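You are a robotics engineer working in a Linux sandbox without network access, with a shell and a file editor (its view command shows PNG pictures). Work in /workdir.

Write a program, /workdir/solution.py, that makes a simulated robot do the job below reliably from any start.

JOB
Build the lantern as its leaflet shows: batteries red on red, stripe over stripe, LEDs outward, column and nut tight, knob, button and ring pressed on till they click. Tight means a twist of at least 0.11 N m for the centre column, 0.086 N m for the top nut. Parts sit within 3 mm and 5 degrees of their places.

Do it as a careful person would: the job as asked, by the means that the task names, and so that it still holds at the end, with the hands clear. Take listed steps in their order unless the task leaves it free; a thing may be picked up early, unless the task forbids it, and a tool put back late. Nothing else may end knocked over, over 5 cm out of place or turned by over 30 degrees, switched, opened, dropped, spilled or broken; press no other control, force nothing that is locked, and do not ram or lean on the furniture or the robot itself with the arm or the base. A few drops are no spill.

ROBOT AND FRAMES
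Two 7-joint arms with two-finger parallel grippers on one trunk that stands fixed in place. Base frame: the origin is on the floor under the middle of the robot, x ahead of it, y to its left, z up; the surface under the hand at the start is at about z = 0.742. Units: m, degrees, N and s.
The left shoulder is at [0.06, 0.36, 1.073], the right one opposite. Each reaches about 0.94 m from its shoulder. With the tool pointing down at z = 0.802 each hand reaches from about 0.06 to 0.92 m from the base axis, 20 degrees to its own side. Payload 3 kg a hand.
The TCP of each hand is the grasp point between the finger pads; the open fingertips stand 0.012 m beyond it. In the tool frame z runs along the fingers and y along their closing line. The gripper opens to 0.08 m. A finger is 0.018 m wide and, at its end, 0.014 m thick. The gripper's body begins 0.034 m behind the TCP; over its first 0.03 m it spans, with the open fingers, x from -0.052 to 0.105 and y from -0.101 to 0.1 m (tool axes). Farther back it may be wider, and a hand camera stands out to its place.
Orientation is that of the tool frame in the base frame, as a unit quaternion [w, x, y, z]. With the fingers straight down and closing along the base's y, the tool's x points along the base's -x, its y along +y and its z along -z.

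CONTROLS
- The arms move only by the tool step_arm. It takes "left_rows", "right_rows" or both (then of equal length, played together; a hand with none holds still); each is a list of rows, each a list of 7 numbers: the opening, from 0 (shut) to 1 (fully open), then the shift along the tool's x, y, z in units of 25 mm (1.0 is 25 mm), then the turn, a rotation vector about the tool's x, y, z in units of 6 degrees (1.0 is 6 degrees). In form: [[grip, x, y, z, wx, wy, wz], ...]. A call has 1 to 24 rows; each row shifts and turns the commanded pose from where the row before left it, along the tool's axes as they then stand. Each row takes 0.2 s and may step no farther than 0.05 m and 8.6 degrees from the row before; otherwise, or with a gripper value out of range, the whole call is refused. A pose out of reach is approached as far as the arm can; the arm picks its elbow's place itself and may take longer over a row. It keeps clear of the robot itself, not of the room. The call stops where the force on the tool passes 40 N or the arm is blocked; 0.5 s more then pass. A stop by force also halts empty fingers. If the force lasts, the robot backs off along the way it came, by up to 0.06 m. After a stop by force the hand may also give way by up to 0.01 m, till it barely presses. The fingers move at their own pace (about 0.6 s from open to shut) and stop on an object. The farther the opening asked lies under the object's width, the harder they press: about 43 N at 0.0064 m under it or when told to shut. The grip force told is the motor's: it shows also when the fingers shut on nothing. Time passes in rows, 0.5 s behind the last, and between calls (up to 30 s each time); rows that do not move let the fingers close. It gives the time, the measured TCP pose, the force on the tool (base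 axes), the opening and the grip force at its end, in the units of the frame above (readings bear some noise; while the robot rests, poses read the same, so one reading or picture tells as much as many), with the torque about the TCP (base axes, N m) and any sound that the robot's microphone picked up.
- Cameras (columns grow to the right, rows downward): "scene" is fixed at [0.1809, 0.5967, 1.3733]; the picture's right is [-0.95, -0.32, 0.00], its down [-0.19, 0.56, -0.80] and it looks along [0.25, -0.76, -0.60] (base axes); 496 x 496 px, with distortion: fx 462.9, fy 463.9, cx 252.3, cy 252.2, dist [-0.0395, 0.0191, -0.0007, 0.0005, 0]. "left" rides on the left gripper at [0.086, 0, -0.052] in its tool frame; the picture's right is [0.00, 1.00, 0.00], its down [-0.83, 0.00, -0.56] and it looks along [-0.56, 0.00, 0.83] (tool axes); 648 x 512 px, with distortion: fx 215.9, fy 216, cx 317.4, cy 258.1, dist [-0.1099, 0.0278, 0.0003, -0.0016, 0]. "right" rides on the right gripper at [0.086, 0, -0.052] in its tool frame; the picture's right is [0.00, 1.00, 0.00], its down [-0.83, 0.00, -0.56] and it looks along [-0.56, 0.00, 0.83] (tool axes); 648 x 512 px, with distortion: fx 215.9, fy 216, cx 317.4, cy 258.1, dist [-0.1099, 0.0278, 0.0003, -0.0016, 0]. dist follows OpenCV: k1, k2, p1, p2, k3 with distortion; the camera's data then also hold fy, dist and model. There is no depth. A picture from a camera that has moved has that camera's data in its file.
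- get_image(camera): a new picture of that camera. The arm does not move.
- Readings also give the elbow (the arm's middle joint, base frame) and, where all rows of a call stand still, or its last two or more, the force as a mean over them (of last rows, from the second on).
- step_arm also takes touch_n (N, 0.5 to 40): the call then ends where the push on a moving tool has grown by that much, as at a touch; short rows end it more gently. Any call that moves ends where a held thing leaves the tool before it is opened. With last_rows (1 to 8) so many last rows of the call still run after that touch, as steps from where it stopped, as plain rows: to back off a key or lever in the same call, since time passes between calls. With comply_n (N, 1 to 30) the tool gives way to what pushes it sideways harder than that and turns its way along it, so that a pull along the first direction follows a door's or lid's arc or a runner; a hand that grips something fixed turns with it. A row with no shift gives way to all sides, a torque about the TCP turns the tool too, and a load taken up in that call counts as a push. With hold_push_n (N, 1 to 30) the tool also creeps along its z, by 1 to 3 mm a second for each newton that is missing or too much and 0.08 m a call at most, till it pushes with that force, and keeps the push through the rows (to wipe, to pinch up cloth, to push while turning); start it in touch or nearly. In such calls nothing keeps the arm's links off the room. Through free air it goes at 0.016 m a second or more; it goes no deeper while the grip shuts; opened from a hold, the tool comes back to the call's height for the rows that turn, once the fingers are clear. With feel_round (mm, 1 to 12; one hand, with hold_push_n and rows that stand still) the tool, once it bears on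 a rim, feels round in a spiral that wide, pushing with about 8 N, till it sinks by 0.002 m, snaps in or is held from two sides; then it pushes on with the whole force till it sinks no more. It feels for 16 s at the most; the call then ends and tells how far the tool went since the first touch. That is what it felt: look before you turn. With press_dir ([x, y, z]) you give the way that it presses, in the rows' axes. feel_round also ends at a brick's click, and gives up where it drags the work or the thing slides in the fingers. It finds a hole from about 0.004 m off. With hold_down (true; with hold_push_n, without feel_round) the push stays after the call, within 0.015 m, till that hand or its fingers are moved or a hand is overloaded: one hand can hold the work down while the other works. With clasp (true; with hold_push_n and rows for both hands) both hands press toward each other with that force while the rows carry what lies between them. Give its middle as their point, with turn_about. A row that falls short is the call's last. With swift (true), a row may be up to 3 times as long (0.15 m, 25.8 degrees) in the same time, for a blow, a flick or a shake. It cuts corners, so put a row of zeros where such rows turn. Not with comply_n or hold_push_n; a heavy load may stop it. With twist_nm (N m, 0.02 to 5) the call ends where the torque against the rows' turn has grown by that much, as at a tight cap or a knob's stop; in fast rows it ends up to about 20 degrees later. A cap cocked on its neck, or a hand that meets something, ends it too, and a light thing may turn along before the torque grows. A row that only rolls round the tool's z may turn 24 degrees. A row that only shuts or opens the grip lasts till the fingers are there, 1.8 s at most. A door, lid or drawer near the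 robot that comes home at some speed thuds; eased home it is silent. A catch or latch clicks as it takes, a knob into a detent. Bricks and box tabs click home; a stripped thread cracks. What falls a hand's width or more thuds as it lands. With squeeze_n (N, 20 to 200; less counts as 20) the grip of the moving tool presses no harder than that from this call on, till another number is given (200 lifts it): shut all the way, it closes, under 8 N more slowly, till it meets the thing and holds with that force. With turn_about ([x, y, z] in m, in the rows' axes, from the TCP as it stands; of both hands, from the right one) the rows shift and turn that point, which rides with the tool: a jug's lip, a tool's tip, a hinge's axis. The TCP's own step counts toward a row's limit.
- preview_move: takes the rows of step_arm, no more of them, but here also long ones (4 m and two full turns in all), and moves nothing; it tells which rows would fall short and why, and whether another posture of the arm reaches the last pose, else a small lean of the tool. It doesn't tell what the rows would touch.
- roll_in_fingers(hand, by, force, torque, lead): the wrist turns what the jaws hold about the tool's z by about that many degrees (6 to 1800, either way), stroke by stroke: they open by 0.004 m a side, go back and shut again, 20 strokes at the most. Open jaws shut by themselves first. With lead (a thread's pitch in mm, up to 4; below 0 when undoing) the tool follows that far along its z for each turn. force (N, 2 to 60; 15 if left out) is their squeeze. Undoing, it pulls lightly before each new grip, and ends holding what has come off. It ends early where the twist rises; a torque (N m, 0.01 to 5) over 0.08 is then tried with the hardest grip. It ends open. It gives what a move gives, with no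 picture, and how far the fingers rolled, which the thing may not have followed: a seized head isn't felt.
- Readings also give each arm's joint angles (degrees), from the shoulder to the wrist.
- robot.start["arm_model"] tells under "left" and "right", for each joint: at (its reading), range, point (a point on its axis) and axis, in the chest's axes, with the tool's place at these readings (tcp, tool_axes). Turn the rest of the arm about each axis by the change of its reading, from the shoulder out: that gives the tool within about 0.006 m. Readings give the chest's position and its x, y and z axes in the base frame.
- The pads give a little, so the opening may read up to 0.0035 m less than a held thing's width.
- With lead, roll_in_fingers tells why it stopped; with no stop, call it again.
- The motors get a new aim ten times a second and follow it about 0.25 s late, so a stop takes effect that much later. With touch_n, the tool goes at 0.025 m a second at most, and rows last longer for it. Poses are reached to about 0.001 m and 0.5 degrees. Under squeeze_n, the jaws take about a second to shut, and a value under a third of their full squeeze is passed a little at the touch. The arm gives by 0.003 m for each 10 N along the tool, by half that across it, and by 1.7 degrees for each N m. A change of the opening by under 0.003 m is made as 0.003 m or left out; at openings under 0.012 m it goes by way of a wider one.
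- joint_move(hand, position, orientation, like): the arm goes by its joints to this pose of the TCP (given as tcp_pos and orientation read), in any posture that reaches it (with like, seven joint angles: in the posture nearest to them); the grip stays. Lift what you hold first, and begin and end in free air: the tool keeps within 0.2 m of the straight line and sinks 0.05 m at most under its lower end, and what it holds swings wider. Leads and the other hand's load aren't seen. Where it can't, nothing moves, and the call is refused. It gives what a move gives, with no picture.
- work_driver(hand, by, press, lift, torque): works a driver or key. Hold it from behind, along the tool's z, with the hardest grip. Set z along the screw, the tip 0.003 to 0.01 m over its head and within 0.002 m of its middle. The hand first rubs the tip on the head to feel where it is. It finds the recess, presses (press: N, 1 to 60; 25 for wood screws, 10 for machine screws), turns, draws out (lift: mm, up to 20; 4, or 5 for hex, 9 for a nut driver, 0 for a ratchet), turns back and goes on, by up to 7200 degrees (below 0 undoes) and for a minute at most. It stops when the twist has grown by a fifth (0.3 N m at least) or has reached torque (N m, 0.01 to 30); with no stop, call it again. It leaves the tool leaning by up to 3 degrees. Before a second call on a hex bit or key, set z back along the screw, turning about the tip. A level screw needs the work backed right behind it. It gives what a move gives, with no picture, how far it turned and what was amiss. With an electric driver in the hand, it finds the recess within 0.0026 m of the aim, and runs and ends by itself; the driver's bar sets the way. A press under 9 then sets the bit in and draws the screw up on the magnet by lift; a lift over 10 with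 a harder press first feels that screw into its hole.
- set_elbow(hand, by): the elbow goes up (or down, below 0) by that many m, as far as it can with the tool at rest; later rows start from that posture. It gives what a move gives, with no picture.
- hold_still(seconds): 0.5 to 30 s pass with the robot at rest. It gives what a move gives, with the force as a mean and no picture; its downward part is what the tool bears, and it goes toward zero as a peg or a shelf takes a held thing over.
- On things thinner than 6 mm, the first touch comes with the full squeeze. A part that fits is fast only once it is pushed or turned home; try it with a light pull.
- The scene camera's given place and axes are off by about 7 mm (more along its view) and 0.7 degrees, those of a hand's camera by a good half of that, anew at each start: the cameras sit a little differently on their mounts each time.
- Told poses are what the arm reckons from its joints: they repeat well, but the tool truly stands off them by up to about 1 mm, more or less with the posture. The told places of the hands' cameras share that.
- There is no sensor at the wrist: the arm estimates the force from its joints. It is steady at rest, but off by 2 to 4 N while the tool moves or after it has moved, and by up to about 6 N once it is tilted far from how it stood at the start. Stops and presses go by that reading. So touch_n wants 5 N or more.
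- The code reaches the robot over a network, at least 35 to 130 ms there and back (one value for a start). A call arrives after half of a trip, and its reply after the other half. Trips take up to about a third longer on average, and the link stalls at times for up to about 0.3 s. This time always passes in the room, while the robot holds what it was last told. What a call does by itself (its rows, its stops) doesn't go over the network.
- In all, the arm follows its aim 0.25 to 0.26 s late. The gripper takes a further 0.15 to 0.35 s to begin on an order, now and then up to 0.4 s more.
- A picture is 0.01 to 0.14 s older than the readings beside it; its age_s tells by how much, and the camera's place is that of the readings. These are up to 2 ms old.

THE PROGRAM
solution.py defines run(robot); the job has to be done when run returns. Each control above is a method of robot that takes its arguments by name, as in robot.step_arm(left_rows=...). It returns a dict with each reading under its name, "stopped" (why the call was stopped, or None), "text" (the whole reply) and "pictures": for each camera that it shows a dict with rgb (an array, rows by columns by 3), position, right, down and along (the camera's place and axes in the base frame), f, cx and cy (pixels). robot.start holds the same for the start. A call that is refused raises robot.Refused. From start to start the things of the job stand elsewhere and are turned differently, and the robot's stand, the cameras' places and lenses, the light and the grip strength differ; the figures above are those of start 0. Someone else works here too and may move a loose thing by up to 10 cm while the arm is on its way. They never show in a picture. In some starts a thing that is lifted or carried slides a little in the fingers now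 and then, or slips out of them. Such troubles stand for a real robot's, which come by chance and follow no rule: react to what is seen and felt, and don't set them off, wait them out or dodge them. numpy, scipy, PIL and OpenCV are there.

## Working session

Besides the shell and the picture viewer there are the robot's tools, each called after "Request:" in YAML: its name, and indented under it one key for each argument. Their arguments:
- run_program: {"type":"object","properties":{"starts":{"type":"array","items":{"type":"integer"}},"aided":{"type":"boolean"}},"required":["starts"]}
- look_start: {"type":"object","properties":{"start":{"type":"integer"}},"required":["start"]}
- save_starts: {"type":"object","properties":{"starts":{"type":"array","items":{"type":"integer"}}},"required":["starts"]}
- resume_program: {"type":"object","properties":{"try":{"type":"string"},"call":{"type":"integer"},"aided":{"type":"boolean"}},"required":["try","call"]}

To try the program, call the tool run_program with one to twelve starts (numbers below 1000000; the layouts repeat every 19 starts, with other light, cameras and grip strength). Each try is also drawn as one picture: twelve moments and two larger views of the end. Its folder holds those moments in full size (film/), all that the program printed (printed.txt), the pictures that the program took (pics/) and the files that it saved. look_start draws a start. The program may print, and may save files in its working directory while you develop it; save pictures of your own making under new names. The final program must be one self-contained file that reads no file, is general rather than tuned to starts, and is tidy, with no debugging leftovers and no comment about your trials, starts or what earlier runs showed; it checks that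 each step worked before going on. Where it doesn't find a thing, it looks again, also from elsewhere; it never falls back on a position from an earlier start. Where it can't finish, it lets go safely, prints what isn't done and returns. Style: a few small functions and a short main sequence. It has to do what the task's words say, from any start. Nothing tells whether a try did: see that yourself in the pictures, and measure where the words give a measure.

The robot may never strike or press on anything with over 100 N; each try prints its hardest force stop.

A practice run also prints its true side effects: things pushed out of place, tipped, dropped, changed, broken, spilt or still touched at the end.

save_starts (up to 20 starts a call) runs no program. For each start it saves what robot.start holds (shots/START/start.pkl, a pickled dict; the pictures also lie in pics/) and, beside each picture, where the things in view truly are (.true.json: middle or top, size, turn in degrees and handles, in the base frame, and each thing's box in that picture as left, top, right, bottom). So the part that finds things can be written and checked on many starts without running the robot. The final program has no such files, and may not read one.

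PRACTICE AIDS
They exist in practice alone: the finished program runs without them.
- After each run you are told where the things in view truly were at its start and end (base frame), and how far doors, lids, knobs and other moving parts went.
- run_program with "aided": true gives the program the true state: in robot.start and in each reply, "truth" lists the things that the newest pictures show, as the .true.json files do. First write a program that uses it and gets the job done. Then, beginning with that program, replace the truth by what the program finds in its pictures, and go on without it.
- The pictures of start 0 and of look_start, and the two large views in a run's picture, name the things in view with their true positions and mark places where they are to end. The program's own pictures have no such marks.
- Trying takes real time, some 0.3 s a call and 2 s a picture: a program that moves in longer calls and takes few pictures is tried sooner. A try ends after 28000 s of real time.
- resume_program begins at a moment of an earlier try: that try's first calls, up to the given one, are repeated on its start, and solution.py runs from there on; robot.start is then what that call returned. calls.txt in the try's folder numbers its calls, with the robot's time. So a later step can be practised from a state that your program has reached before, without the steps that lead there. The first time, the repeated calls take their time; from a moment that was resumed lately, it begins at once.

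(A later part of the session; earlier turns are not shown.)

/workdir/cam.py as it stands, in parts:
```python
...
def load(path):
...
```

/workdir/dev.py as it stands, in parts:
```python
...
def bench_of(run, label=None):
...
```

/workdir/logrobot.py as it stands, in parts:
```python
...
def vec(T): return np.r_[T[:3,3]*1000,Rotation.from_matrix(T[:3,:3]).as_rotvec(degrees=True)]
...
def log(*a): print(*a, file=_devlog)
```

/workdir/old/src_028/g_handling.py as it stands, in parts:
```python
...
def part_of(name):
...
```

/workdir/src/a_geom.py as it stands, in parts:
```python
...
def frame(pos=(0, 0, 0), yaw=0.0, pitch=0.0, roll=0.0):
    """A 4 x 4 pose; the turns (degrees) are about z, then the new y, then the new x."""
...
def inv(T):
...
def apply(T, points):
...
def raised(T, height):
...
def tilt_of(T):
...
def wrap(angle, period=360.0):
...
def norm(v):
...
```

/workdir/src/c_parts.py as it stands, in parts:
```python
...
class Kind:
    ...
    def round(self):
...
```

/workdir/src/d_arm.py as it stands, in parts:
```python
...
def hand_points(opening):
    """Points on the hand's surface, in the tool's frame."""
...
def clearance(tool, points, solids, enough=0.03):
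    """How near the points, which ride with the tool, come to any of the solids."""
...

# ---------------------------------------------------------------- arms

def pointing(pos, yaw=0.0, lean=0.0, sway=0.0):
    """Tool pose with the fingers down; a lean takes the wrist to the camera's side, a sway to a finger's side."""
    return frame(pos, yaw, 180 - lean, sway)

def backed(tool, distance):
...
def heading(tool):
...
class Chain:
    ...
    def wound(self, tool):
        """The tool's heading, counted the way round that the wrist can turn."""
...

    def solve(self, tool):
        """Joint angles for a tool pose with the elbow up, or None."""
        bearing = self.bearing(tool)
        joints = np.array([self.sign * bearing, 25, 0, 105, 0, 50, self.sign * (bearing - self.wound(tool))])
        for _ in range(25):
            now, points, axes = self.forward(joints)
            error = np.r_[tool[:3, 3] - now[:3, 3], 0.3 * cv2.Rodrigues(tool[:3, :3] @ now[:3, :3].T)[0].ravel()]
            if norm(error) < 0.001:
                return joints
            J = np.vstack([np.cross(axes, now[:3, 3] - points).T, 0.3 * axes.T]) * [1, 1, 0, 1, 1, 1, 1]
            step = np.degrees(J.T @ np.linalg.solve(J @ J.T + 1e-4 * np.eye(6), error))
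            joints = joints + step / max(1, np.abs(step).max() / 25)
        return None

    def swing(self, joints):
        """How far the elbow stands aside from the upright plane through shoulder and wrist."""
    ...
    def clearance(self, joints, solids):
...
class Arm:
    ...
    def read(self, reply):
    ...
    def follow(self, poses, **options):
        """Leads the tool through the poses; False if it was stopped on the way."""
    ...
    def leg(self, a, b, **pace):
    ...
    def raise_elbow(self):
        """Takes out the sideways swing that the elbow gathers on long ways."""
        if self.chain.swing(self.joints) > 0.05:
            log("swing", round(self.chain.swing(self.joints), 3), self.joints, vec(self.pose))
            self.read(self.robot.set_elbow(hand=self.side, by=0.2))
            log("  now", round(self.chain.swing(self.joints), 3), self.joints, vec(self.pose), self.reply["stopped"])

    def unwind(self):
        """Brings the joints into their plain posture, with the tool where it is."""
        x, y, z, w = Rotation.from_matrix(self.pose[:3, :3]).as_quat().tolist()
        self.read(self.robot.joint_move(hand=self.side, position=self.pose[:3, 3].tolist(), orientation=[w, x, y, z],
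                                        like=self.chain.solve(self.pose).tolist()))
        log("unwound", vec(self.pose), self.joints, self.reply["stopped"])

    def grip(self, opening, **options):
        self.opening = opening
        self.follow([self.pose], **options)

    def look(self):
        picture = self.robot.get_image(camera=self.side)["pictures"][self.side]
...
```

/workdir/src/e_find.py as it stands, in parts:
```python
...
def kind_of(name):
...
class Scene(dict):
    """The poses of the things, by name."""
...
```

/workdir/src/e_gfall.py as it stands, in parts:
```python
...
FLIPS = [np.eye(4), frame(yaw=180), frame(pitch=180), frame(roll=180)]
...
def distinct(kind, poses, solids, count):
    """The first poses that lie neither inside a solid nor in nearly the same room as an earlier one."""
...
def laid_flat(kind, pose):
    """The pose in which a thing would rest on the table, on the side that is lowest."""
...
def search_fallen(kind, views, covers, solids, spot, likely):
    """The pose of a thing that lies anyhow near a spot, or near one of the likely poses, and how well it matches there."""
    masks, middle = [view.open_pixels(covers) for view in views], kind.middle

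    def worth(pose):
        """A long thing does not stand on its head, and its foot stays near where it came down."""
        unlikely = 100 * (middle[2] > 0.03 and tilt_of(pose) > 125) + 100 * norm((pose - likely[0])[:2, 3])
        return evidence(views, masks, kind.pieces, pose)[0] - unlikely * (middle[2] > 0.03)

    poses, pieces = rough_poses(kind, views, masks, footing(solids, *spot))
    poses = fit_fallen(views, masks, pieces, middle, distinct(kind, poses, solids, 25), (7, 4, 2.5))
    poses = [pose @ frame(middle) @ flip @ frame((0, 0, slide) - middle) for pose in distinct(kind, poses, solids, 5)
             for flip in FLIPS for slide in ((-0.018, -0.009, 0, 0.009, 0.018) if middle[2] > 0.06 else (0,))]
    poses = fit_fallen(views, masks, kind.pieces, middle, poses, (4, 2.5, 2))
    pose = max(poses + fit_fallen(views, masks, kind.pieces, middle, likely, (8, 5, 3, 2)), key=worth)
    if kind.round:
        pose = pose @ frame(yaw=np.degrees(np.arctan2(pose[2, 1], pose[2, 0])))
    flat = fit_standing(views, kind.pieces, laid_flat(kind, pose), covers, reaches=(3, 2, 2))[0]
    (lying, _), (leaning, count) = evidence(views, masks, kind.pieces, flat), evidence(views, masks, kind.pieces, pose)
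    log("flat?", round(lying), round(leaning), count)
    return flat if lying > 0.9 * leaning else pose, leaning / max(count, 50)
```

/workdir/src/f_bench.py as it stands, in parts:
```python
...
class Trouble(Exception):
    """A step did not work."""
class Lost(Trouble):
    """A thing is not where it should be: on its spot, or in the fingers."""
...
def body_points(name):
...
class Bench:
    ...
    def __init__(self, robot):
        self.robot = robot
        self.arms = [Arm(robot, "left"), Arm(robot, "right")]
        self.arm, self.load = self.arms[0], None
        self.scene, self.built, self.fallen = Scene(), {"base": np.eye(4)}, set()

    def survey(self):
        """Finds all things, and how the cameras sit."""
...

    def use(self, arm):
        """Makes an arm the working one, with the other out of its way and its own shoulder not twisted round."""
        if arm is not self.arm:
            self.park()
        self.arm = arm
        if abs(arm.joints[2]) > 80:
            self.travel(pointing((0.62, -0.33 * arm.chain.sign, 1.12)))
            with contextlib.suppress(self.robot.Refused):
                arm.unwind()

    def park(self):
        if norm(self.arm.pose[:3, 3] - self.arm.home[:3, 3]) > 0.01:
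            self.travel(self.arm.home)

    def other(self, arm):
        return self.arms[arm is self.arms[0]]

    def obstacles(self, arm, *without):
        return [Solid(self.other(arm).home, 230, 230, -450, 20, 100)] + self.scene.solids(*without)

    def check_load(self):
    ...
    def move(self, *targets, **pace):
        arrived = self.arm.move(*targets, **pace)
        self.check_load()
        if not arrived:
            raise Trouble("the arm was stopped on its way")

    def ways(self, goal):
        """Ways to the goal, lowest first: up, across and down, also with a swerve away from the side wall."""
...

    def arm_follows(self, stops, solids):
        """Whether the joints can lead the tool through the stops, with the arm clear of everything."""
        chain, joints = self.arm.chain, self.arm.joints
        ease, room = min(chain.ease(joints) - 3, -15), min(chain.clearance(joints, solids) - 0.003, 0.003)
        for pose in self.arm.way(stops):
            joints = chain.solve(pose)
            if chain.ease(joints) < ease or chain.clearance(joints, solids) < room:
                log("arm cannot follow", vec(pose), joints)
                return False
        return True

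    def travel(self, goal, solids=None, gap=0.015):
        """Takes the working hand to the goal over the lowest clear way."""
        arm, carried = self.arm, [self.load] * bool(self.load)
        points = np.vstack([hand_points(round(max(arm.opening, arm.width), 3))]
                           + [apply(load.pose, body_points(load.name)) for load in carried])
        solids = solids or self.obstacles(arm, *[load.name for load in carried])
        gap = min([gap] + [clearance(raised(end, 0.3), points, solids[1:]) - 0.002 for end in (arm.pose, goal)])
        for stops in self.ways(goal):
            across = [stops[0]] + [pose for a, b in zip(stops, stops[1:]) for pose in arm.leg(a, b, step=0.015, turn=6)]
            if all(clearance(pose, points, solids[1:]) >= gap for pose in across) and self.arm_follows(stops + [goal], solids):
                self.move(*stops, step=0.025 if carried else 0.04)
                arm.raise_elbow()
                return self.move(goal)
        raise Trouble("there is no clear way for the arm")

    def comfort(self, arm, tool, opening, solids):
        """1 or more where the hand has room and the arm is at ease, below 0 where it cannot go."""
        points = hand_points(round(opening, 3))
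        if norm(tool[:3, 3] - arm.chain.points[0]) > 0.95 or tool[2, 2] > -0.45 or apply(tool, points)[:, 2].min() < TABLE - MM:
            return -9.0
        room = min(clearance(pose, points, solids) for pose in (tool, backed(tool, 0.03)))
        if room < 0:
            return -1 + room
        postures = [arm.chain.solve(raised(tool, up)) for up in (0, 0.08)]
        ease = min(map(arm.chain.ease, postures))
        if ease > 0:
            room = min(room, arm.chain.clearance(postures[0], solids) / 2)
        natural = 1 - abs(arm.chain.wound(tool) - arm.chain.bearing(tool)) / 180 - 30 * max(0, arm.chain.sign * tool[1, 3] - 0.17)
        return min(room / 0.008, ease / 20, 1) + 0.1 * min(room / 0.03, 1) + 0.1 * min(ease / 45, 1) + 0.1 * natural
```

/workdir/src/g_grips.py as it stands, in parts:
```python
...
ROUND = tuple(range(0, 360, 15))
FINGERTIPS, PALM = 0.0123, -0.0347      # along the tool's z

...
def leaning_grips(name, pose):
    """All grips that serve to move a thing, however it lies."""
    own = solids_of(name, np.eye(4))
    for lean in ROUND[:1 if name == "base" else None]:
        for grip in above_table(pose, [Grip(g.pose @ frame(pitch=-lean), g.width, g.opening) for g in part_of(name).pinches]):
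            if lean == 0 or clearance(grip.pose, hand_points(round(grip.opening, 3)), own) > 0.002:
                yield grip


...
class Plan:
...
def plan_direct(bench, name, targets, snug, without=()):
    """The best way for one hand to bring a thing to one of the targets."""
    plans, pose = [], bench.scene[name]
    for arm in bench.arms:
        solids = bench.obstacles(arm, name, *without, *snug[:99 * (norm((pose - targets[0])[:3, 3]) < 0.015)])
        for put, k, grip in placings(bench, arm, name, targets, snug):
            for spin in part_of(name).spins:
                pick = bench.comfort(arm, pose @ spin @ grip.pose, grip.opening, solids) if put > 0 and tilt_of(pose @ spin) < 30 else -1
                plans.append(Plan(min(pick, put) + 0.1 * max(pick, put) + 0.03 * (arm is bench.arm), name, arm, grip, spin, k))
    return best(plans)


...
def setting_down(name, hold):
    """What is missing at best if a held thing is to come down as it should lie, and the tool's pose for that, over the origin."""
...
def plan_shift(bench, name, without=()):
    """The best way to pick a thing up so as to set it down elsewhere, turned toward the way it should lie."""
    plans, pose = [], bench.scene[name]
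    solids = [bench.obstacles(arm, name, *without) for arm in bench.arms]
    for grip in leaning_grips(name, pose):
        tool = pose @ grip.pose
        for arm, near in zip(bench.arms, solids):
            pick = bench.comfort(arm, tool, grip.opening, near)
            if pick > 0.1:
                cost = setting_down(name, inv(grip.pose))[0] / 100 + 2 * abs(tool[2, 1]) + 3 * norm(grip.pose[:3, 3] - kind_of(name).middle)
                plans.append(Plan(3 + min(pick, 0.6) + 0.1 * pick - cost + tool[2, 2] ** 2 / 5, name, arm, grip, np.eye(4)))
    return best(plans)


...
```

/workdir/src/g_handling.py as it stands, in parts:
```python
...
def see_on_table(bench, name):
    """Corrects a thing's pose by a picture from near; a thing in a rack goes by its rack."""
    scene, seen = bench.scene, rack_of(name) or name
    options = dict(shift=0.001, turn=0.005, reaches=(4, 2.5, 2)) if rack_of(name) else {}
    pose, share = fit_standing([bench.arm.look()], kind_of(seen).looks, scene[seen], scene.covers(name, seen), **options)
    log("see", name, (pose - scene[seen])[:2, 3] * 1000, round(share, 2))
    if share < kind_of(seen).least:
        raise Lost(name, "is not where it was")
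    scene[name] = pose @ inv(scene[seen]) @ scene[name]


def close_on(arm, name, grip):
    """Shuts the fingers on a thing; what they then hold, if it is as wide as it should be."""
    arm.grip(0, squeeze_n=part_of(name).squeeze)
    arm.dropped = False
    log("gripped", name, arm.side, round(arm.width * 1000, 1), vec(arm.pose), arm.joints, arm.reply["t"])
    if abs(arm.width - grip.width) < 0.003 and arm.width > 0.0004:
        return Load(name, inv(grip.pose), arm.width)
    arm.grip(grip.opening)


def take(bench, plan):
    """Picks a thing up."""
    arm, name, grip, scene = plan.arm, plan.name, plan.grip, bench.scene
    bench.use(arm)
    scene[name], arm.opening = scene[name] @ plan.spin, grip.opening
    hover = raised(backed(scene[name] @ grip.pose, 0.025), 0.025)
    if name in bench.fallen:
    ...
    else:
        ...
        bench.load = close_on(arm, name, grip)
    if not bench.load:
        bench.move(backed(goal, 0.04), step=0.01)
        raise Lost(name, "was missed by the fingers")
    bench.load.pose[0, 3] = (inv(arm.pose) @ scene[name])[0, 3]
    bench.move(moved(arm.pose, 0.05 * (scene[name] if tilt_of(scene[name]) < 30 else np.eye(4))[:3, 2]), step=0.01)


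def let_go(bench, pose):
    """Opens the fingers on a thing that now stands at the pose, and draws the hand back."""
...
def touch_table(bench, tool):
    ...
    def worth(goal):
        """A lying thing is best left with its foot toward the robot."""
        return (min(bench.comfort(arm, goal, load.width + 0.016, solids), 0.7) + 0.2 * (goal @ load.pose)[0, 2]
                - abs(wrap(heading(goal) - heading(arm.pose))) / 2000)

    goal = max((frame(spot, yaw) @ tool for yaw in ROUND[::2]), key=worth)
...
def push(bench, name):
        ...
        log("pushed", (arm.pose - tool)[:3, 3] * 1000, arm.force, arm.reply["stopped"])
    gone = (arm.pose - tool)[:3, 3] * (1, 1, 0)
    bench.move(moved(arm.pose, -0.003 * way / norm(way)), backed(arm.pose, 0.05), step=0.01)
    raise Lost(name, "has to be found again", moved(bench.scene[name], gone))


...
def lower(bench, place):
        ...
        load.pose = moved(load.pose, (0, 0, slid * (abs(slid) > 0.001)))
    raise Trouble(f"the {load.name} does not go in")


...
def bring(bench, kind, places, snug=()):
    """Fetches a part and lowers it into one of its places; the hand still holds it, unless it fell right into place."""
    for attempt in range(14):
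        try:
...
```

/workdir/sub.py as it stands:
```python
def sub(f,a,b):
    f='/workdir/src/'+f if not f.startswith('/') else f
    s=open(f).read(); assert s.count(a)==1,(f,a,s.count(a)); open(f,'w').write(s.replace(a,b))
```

```bash
cd /workdir && cp -r src old/src_037 && python3 - <<'E'
from sub import sub
# failed poses
sub('f_bench.py','''        self.scene, self.built, self.fallen = Scene(), {"base": np.eye(4)}, set()
''','''        self.scene, self.built, self.fallen = Scene(), {"base": np.eye(4)}, set()
        self.failed = []        # tool poses that did not do what they should
''')
sub('f_bench.py','''        return min(room / 0.008, ease / 20, 1) + 0.1 * min(room / 0.03, 1) + 0.1 * min(ease / 45, 1) + 0.1 * natural''',
'''        doubt = 0.2 ** sum(np.abs((tool - pose) * (1, 1, 1, 50)).max() < 0.2 for pose in self.failed)
        return doubt * (min(room / 0.008, ease / 20, 1) + 0.1 * (min(room / 0.03, 1) + min(ease / 45, 1) + natural))''')
sub('g_handling.py','''    if not bench.load:
        bench.move(backed(goal, 0.04), step=0.01)
''','''    if not bench.load:
        bench.failed.append(goal)
        bench.move(backed(goal, 0.04), step=0.01)
''')
sub('g_handling.py','''    gone = (arm.pose - tool)[:3, 3] * (1, 1, 0)
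''','''    gone = (arm.pose - tool)[:3, 3] * (1, 1, 0)
    bench.failed.append(tool)
''')
sub('f_bench.py','''        arrived = self.arm.move(*targets, **pace)
''','''        arrived = self.arm.move(*targets, **pace)
        if np.abs((self.arm.pose - targets[-1]) * (1, 1, 1, 10)).max() > 0.04: log("SHORT", vec(inv(targets[-1]) @ self.arm.pose), self.arm.joints, self.arm.reply["stopped"])
''')
# elbow prediction, parking by joints
sub('d_arm.py','''    def solve(self, tool):
        """Joint angles for a tool pose with the elbow up, or None."""
        bearing = self.bearing(tool)
        joints = np.array([self.sign * bearing, 25, 0, 105, 0, 50, self.sign * (bearing - self.wound(tool))])
''','''    def solve(self, tool, joints=None):
        """Joint angles for a tool pose, or None: the nearest to the given ones, or else those with the elbow up."""
        bearing, free = self.bearing(tool), [1, 1, joints is not None, 1, 1, 1, 1]
        if joints is None:
            joints = np.array([self.sign * bearing, 25, 0, 105, 0, 50, self.sign * (bearing - self.wound(tool))])
''')
sub('d_arm.py',"0.3 * axes.T]) * [1, 1, 0, 1, 1, 1, 1]","0.3 * axes.T]) * free")
s=open('src/d_arm.py').read(); a=s.index('    def unwind(self):'); b=s.index('    def grip(self')
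s=s[:a]+'''    def fold(self):
        """Goes home by the joints, which brings them into their plain posture."""
        x, y, z, w = Rotation.from_matrix(self.home[:3, :3]).as_quat().tolist()
        self.read(self.robot.joint_move(hand=self.side, position=self.home[:3, 3].tolist(), orientation=[w, x, y, z],
                                        like=self.chain.solve(self.home).tolist()))
        log("folded", vec(self.pose), self.joints, self.reply["stopped"], self.reply["t"])

'''+s[b:]
s=s.replace('''        self.follow([self.pose], **options)

    def look''','''        return self.follow([self.pose], **options)

    def look''')
open('src/d_arm.py','w').write(s)
s=open('src/f_bench.py').read(); a=s.index('    def use(self'); b=s.index('    def other(self')
s=s[:a]+'''    def use(self, arm):
        """Makes an arm the working one, with the other out of its way and its own shoulder not twisted round."""
        if arm is not self.arm or abs(arm.joints[2]) > 35:
            self.park()
        self.arm = arm

    def park(self):
        """Takes the working hand up into the open, and from there home."""
        arm = self.arm
        if norm(arm.pose[:3, 3] - arm.home[:3, 3]) > 0.01:
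            self.travel(pointing(np.clip(arm.pose[:3, 3], (0.5, -0.28, 1.1), (0.7, 0.4, 1.1)), heading(arm.pose)), patient=False)
            try:
                arm.fold()
            except self.robot.Refused as refusal:
                log("REFUSED", refusal)
                self.travel(arm.home, patient=False)
            self.check_load()

'''+s[b:]
a=s.index('    def arm_follows(self'); b=s.index('    def comfort(self')
s=s[:a]+'''    def arm_follows(self, stops, solids):
        """Whether the joints can lead the tool through the stops, with the arm clear of everything as its elbow swings."""
        chain, joints, way = self.arm.chain, self.arm.joints, self.arm.way(stops)
        ease, room = min(chain.ease(joints) - 3, -15), min(chain.clearance(joints, solids) - 0.003, 0.003)
        descent = len(self.arm.way(stops[:-1]))
        for k, pose in enumerate(way):
            plain = chain.solve(pose)
            joints = plain if k == descent and chain.swing(joints) > SWING else chain.solve(pose, joints)
            if chain.ease(plain) < ease or joints is None or chain.clearance(joints, solids) < room:
                log("arm cannot follow", vec(pose), plain, joints)
                return False
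        return True

    def travel(self, goal, solids=None, gap=0.015, patient=True):
        """Takes the working hand to the goal over the lowest clear way, or if there is none, by way of its home."""
        arm, carried = self.arm, [self.load] * bool(self.load)
        points = np.vstack([hand_points(round(max(arm.opening, arm.width), 3))]
                           + [apply(load.pose, body_points(load.name)) for load in carried])
        solids = solids or self.obstacles(arm, *[load.name for load in carried])
        gap = min([gap] + [clearance(raised(end, 0.3), points, solids[1:]) - 0.002 for end in (arm.pose, goal)])
        for stops in self.ways(goal):
            across = [stops[0]] + [pose for a, b in zip(stops, stops[1:]) for pose in arm.leg(a, b, step=0.015, turn=6)]
            if all(clearance(pose, points, solids[1:]) >= gap for pose in across) and self.arm_follows(stops + [goal], solids):
                self.move(*stops, step=0.025 if carried else 0.04)
                arm.raise_elbow()
                return self.move(goal)
        if not patient:
            raise Trouble("there is no clear way for the arm")
        log("NO WAY", vec(arm.pose), arm.joints, vec(goal))
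        self.park()
        self.travel(goal, solids, patient=False)

'''+s[b:]
open('src/f_bench.py','w').write(s)
sub('d_arm.py',"if self.chain.swing(self.joints) > 0.05:","if self.chain.swing(self.joints) > SWING:")
sub('d_arm.py',"# ---------------------------------------------------------------- arms\n","# ---------------------------------------------------------------- arms\n\nSWING = 0.05        # how far an elbow may stand aside\n\n")
# closing again after a stop
sub('g_handling.py','''    arm.grip(0, squeeze_n=part_of(name).squeeze)
    arm.dropped = False
''','''    for _ in range(3):
        if arm.grip(0, squeeze_n=part_of(name).squeeze):
            break
        arm.grip(grip.opening)
    arm.dropped = False
''')
sub('g_handling.py','''    if share < kind_of(seen).least:
''','''    if share < kind_of(seen).least or (norm((pose - scene[seen])[:3, 3]) > 0.004 and seen == name):
''')
# square things
sub('e_gfall.py','''    poses = [pose @ frame(middle) @ flip @ frame((0, 0, slide) - middle) for pose in distinct(kind, poses, solids, 5)
             for flip in FLIPS for''','''    flips = FLIPS + [frame(yaw=90), frame(yaw=-90)] * (kind.faces == 4)
    poses = [pose @ frame(middle) @ flip @ frame((0, 0, slide) - middle) for pose in distinct(kind, poses, solids, 5)
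             for flip in flips for''')
E
grep -n "def look_for" -A16 src/f_bench.py | head -5; cat fall_test.py | head -40; cat x_c.py x_all.py
```

```text
93:    def look_for(self, name, *likely):
94-        """Finds a thing that has fallen or was moved, first round the likely poses, then ever farther from the first."""
95-        spots = [apply(self.scene["mat"], (x, y, 0))[:2] for x in (-0.24, -0.08, 0.08) for y in np.arange(-0.4, 0.41, 0.16)]
96-        likely = [*likely, self.scene.pop(name)]
97-        twins = self.scene.covers(*[other for other in self.scene if family(other) != family(name)])
from fallen import *
import time
CASES={'025':[('board 3',0),('rod 3',1),('column',2),('globe',3),('button',4),('ring',5),('battery 1',6),('retainer',5),('nut',1),('knob',4),('board 1',0)],
 '026':[('rod 3',0),('column',1),('board 1',2),('board 3',2),('battery 1',3),('globe',4),('button',5),('knob',0),('retainer',0)],
 '027':[('board 1',0),('board 3',1),('rod 3',2),('retainer',2),('column',4),('ring',4),('button',4),('battery 1',2)]}
ims=[]; only=sys.argv[1:]
for run,cases in CASES.items():
    R=rounds(run); src={'025':'024_start39','026':'024_start42','027':'024_start44'}[run]
    states=[d for k,n,d in notes(src) if k=='state']; first=Scene(states[0]['scene']); scene=Scene(states[-1]['scene'])
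    for name,k in cases:
        if only and name.split()[0] not in only: continue
        spot,vs,T=R[k]; t0=time.time()
        sc=Scene({n:p for n,p in scene.items() if n!=name and p[2,3]>0.7})
        twins=[n for n in sc if n.split()[0]!=name.split()[0]]
        pose,score=search_fallen(kind_of(name),vs,sc.covers(*twins),footing(sc.solids(),*spot),sc.solids(),[first[name]] if rack_of(name) else [])
        mid=middle_of(kind_of(name).looks); c=apply(pose,mid)
        F=sorted(search_fallen.fits,key=lambda e:-e[0])
        alt=[(round(s),round(norm(apply(p,mid)-c)*1000),round(np.degrees(np.arccos(np.clip(p[:3,2]@pose[:3,2],-1,1))))) for s,p in F if norm(apply(p,mid)-c)>0.004 or p[:3,2]@pose[:3,2]<0.97][:3]
        print(run,name,'%.2f'%score,round(F[0][0]),((c-[0,0,TABLE])*1000).round(1),'tilt %.0f'%tilt_of(pose),'low %.1f'%((apply(pose,corners_of(kind_of(name).looks))[:,2].min()-TABLE)*1000),alt,'%.0fs'%(time.time()-t0),flush=True)
        v=vs[1]; half=max(25,np.ptp(v.project(apply(pose,corners_of(kind_of(name).looks))),axis=0).max()*0.65)
        P=[p for p in kind_of(name).looks+list(kind_of(name).marks) if not faces_away(p[0],inv(v.camera)@pose)]
        im=draw(v,P,inv(v.camera)@pose,half,100/half); im=cv2.resize(im,(200,200)); cv2.putText(im,run+name,(2,12),0,0.4,(255,255,0),1); ims.append(im)
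mont(ims,'tmp/m.png',7,gamma=1)
_begin = begin
def begin(robot):
    B, k = _begin(robot)
    B.scene['rod 3'] = B.scene['rod rack'] @ frame((0, 0.105, 0.006)); B.fallen.discard('rod 3')
    return B, k
_begin = begin
SPOTS = {66: {'board 1': (691, 318), 'board 3': (713, 125), 'rod 1': (715, -159), 'rod 3': (667, -77), 'column': (606, -87), 'battery 1': (586, -15), 'button': (450, -139),
              'knob': (504, 81), 'nut': (693, -42), 'globe': (526, -83), 'ring': (584, -114)},
         61: {'board 1': (590, 218), 'rod 1': (615, -260), 'rod 3': (581, -187), 'column': (655, -306), 'battery 1': (485, 140), 'button': (488, -55), 'knob': (557, -216), 'globe': (491, -156), 'ring': (688, -315)},
         57: {'board 1': (537, 378), 'board 3': (586, 203), 'rod 1': (566, -110), 'rod 3': (548, -9), 'column': (566, -86), 'battery 1': (480, 51), 'button': (513, 164), 'knob': (490, 98), 'nut': (536, -48),
              'retainer': (583, -12), 'globe': (459, -71)}}
def begin(robot):
    B, k = _begin(robot)
    r = KINDS['ring'].rest
    B.scene['ring'] = B.scene['ring'] @ frame(yaw=-90) @ frame(np.array(r[:3]) * MM, *r[3:])
    spots = SPOTS[round(B.scene['base'][0, 3] * 100)]
    for name in sorted(spots, key=lambda n: -np.prod(np.ptp(kind_of(n).corners, axis=0))):
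        B.scene[name] = raised(B.scene[name], 0.3 * (B.scene[name][2, 3] < 0.7))
        try: B.look_for(name, frame((*np.array(spots[name]) * MM, TABLE + 0.006)))
        except Trouble as e: log(e)
    save_state(B, 0)
    return B, k
COUNT = 6
```

```bash
cd /workdir && python3 - <<'E'
from sub import sub
sub('g_grips.py','''    for lean in ROUND[:1 if name == "base" else None]:
''','''    for lean in LEANS[:1 if name == "base" else None]:
''')
sub('g_grips.py','''FINGERTIPS, PALM''','''LEANS = [side + lean for side in ROUND[::6] for lean in (0, 15, 25, 45, 65, 75)]
FINGERTIPS, PALM''')
sub('g_grips.py','''                cost = setting_down(name, inv(grip.pose))[0] / 100 + 2 * abs(tool[2, 1]) + 3 * norm(grip.pose[:3, 3] - kind_of(name).middle)
''','''                aside = norm(grip.pose[:3, 3] - kind.middle) / np.ptp(kind.corners, axis=0).max()
                cost = setting_down(name, inv(grip.pose))[0] / 70 + 2 * abs(tool[2, 1]) + aside / 2
''')
sub('g_grips.py','''    plans, pose = [], bench.scene[name]
    solids = [bench''','''    plans, pose, kind = [], bench.scene[name], kind_of(name)
    solids = [bench''')
sub('g_grips.py',"Plan(3 + min(pick, 0.6)","Plan(4 + min(pick, 0.6)")
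sub('g_handling.py','''        """A lying thing is best left with its foot toward the robot."""
        return (min(bench.comfort(arm, goal, load.width + 0.016, solids), 0.7) + 0.2 * (goal @ load.pose)[0, 2]
                - abs(wrap(heading(goal) - heading(arm.pose))) / 2000)
''','''        """A lying thing is best left with its top toward the robot, but with its foot if it is to be passed on."""
        facing = (goal @ load.pose)[0, 2] * (0.2 if part_of(load.name).passing else -0.4)
        return min(bench.comfort(arm, goal, load.width + 0.016, solids), 0.7) + facing - abs(wrap(heading(goal) - heading(arm.pose))) / 2000
''')
sub('g_handling.py','''    raise Trouble(f"the {load.name} does not go in")
''','''    let_go(bench, bench.arm.pose @ load.pose)
    raise Lost(load.name, "does not go in")
''')
sub('g_handling.py',"for attempt in range(14):","for attempt in range(16):")
E
python3 mk.py 037_start53 failed; python3 - <<'E'
from dev import *
B=bench_of('037_start53','failed'); import time
for n in ('knob',):
    t=time.time(); p=plan_shift(B,n); print(vec(B.scene[n]),p.worth,p.arm.side,vec(p.grip.pose),vec(B.scene[n]@p.grip.pose),setting_down(n,inv(p.grip.pose))[0],time.time()-t)
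    for yaw in (0,90,180,270):
      for pitch in (90,180):
        B.scene[n]=laid_flat(kind_of(n),frame((0.45,-0.25,0.75),yaw,pitch))
        t=time.time(); p=plan_shift(B,n); print(yaw,pitch,round(p.worth,2),p.arm.side,vec(p.grip.pose),round(tilt_of(B.scene[n]@p.grip.pose)),round(setting_down(n,inv(p.grip.pose))[0]),round(time.time()-t))
E
```

```text
resume 037_start53 call 581
[ 604.27 -379.35  742.     -0.      0.   -103.31] 4.756725542327699 right [  -0.      0.     12.   -142.8   109.58    0.  ] [ 604.27 -379.35  754.     -2.66  179.98   -0.  ] 0.0 1.1491856575012207
0 90 4.15 right [ -5.72   0.     7.   142.8   -0.   109.58] 165 38 1
0 180 2.91 left [  0.     0.    -1.68   3.27 -24.86  14.76] 155 119 1
90 90 3.8 right [ -6.65   0.    17.     0.   135.     0.  ] 135 22 0
90 180 2.91 left [  0.     0.    -1.68  22.86 -17.54 103.12] 155 119 1
180 90 4.22 left [ -6.48   0.     7.   151.81  -0.    96.71] 155 31 1
180 180 2.91 left [   0.      0.     -1.68  -35.78   -4.71 -161.37] 155 119 1
270 90 3.52 right [ -13.28    0.      7.   -144.14  -18.98  -91.83] 151 27 0
270 180 2.91 left [  0.     0.    -1.68 -16.35 -21.3  -73.73] 155 119 1
```

```bash
cd /workdir && python3 mk.py
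```

```text
(no output)
```

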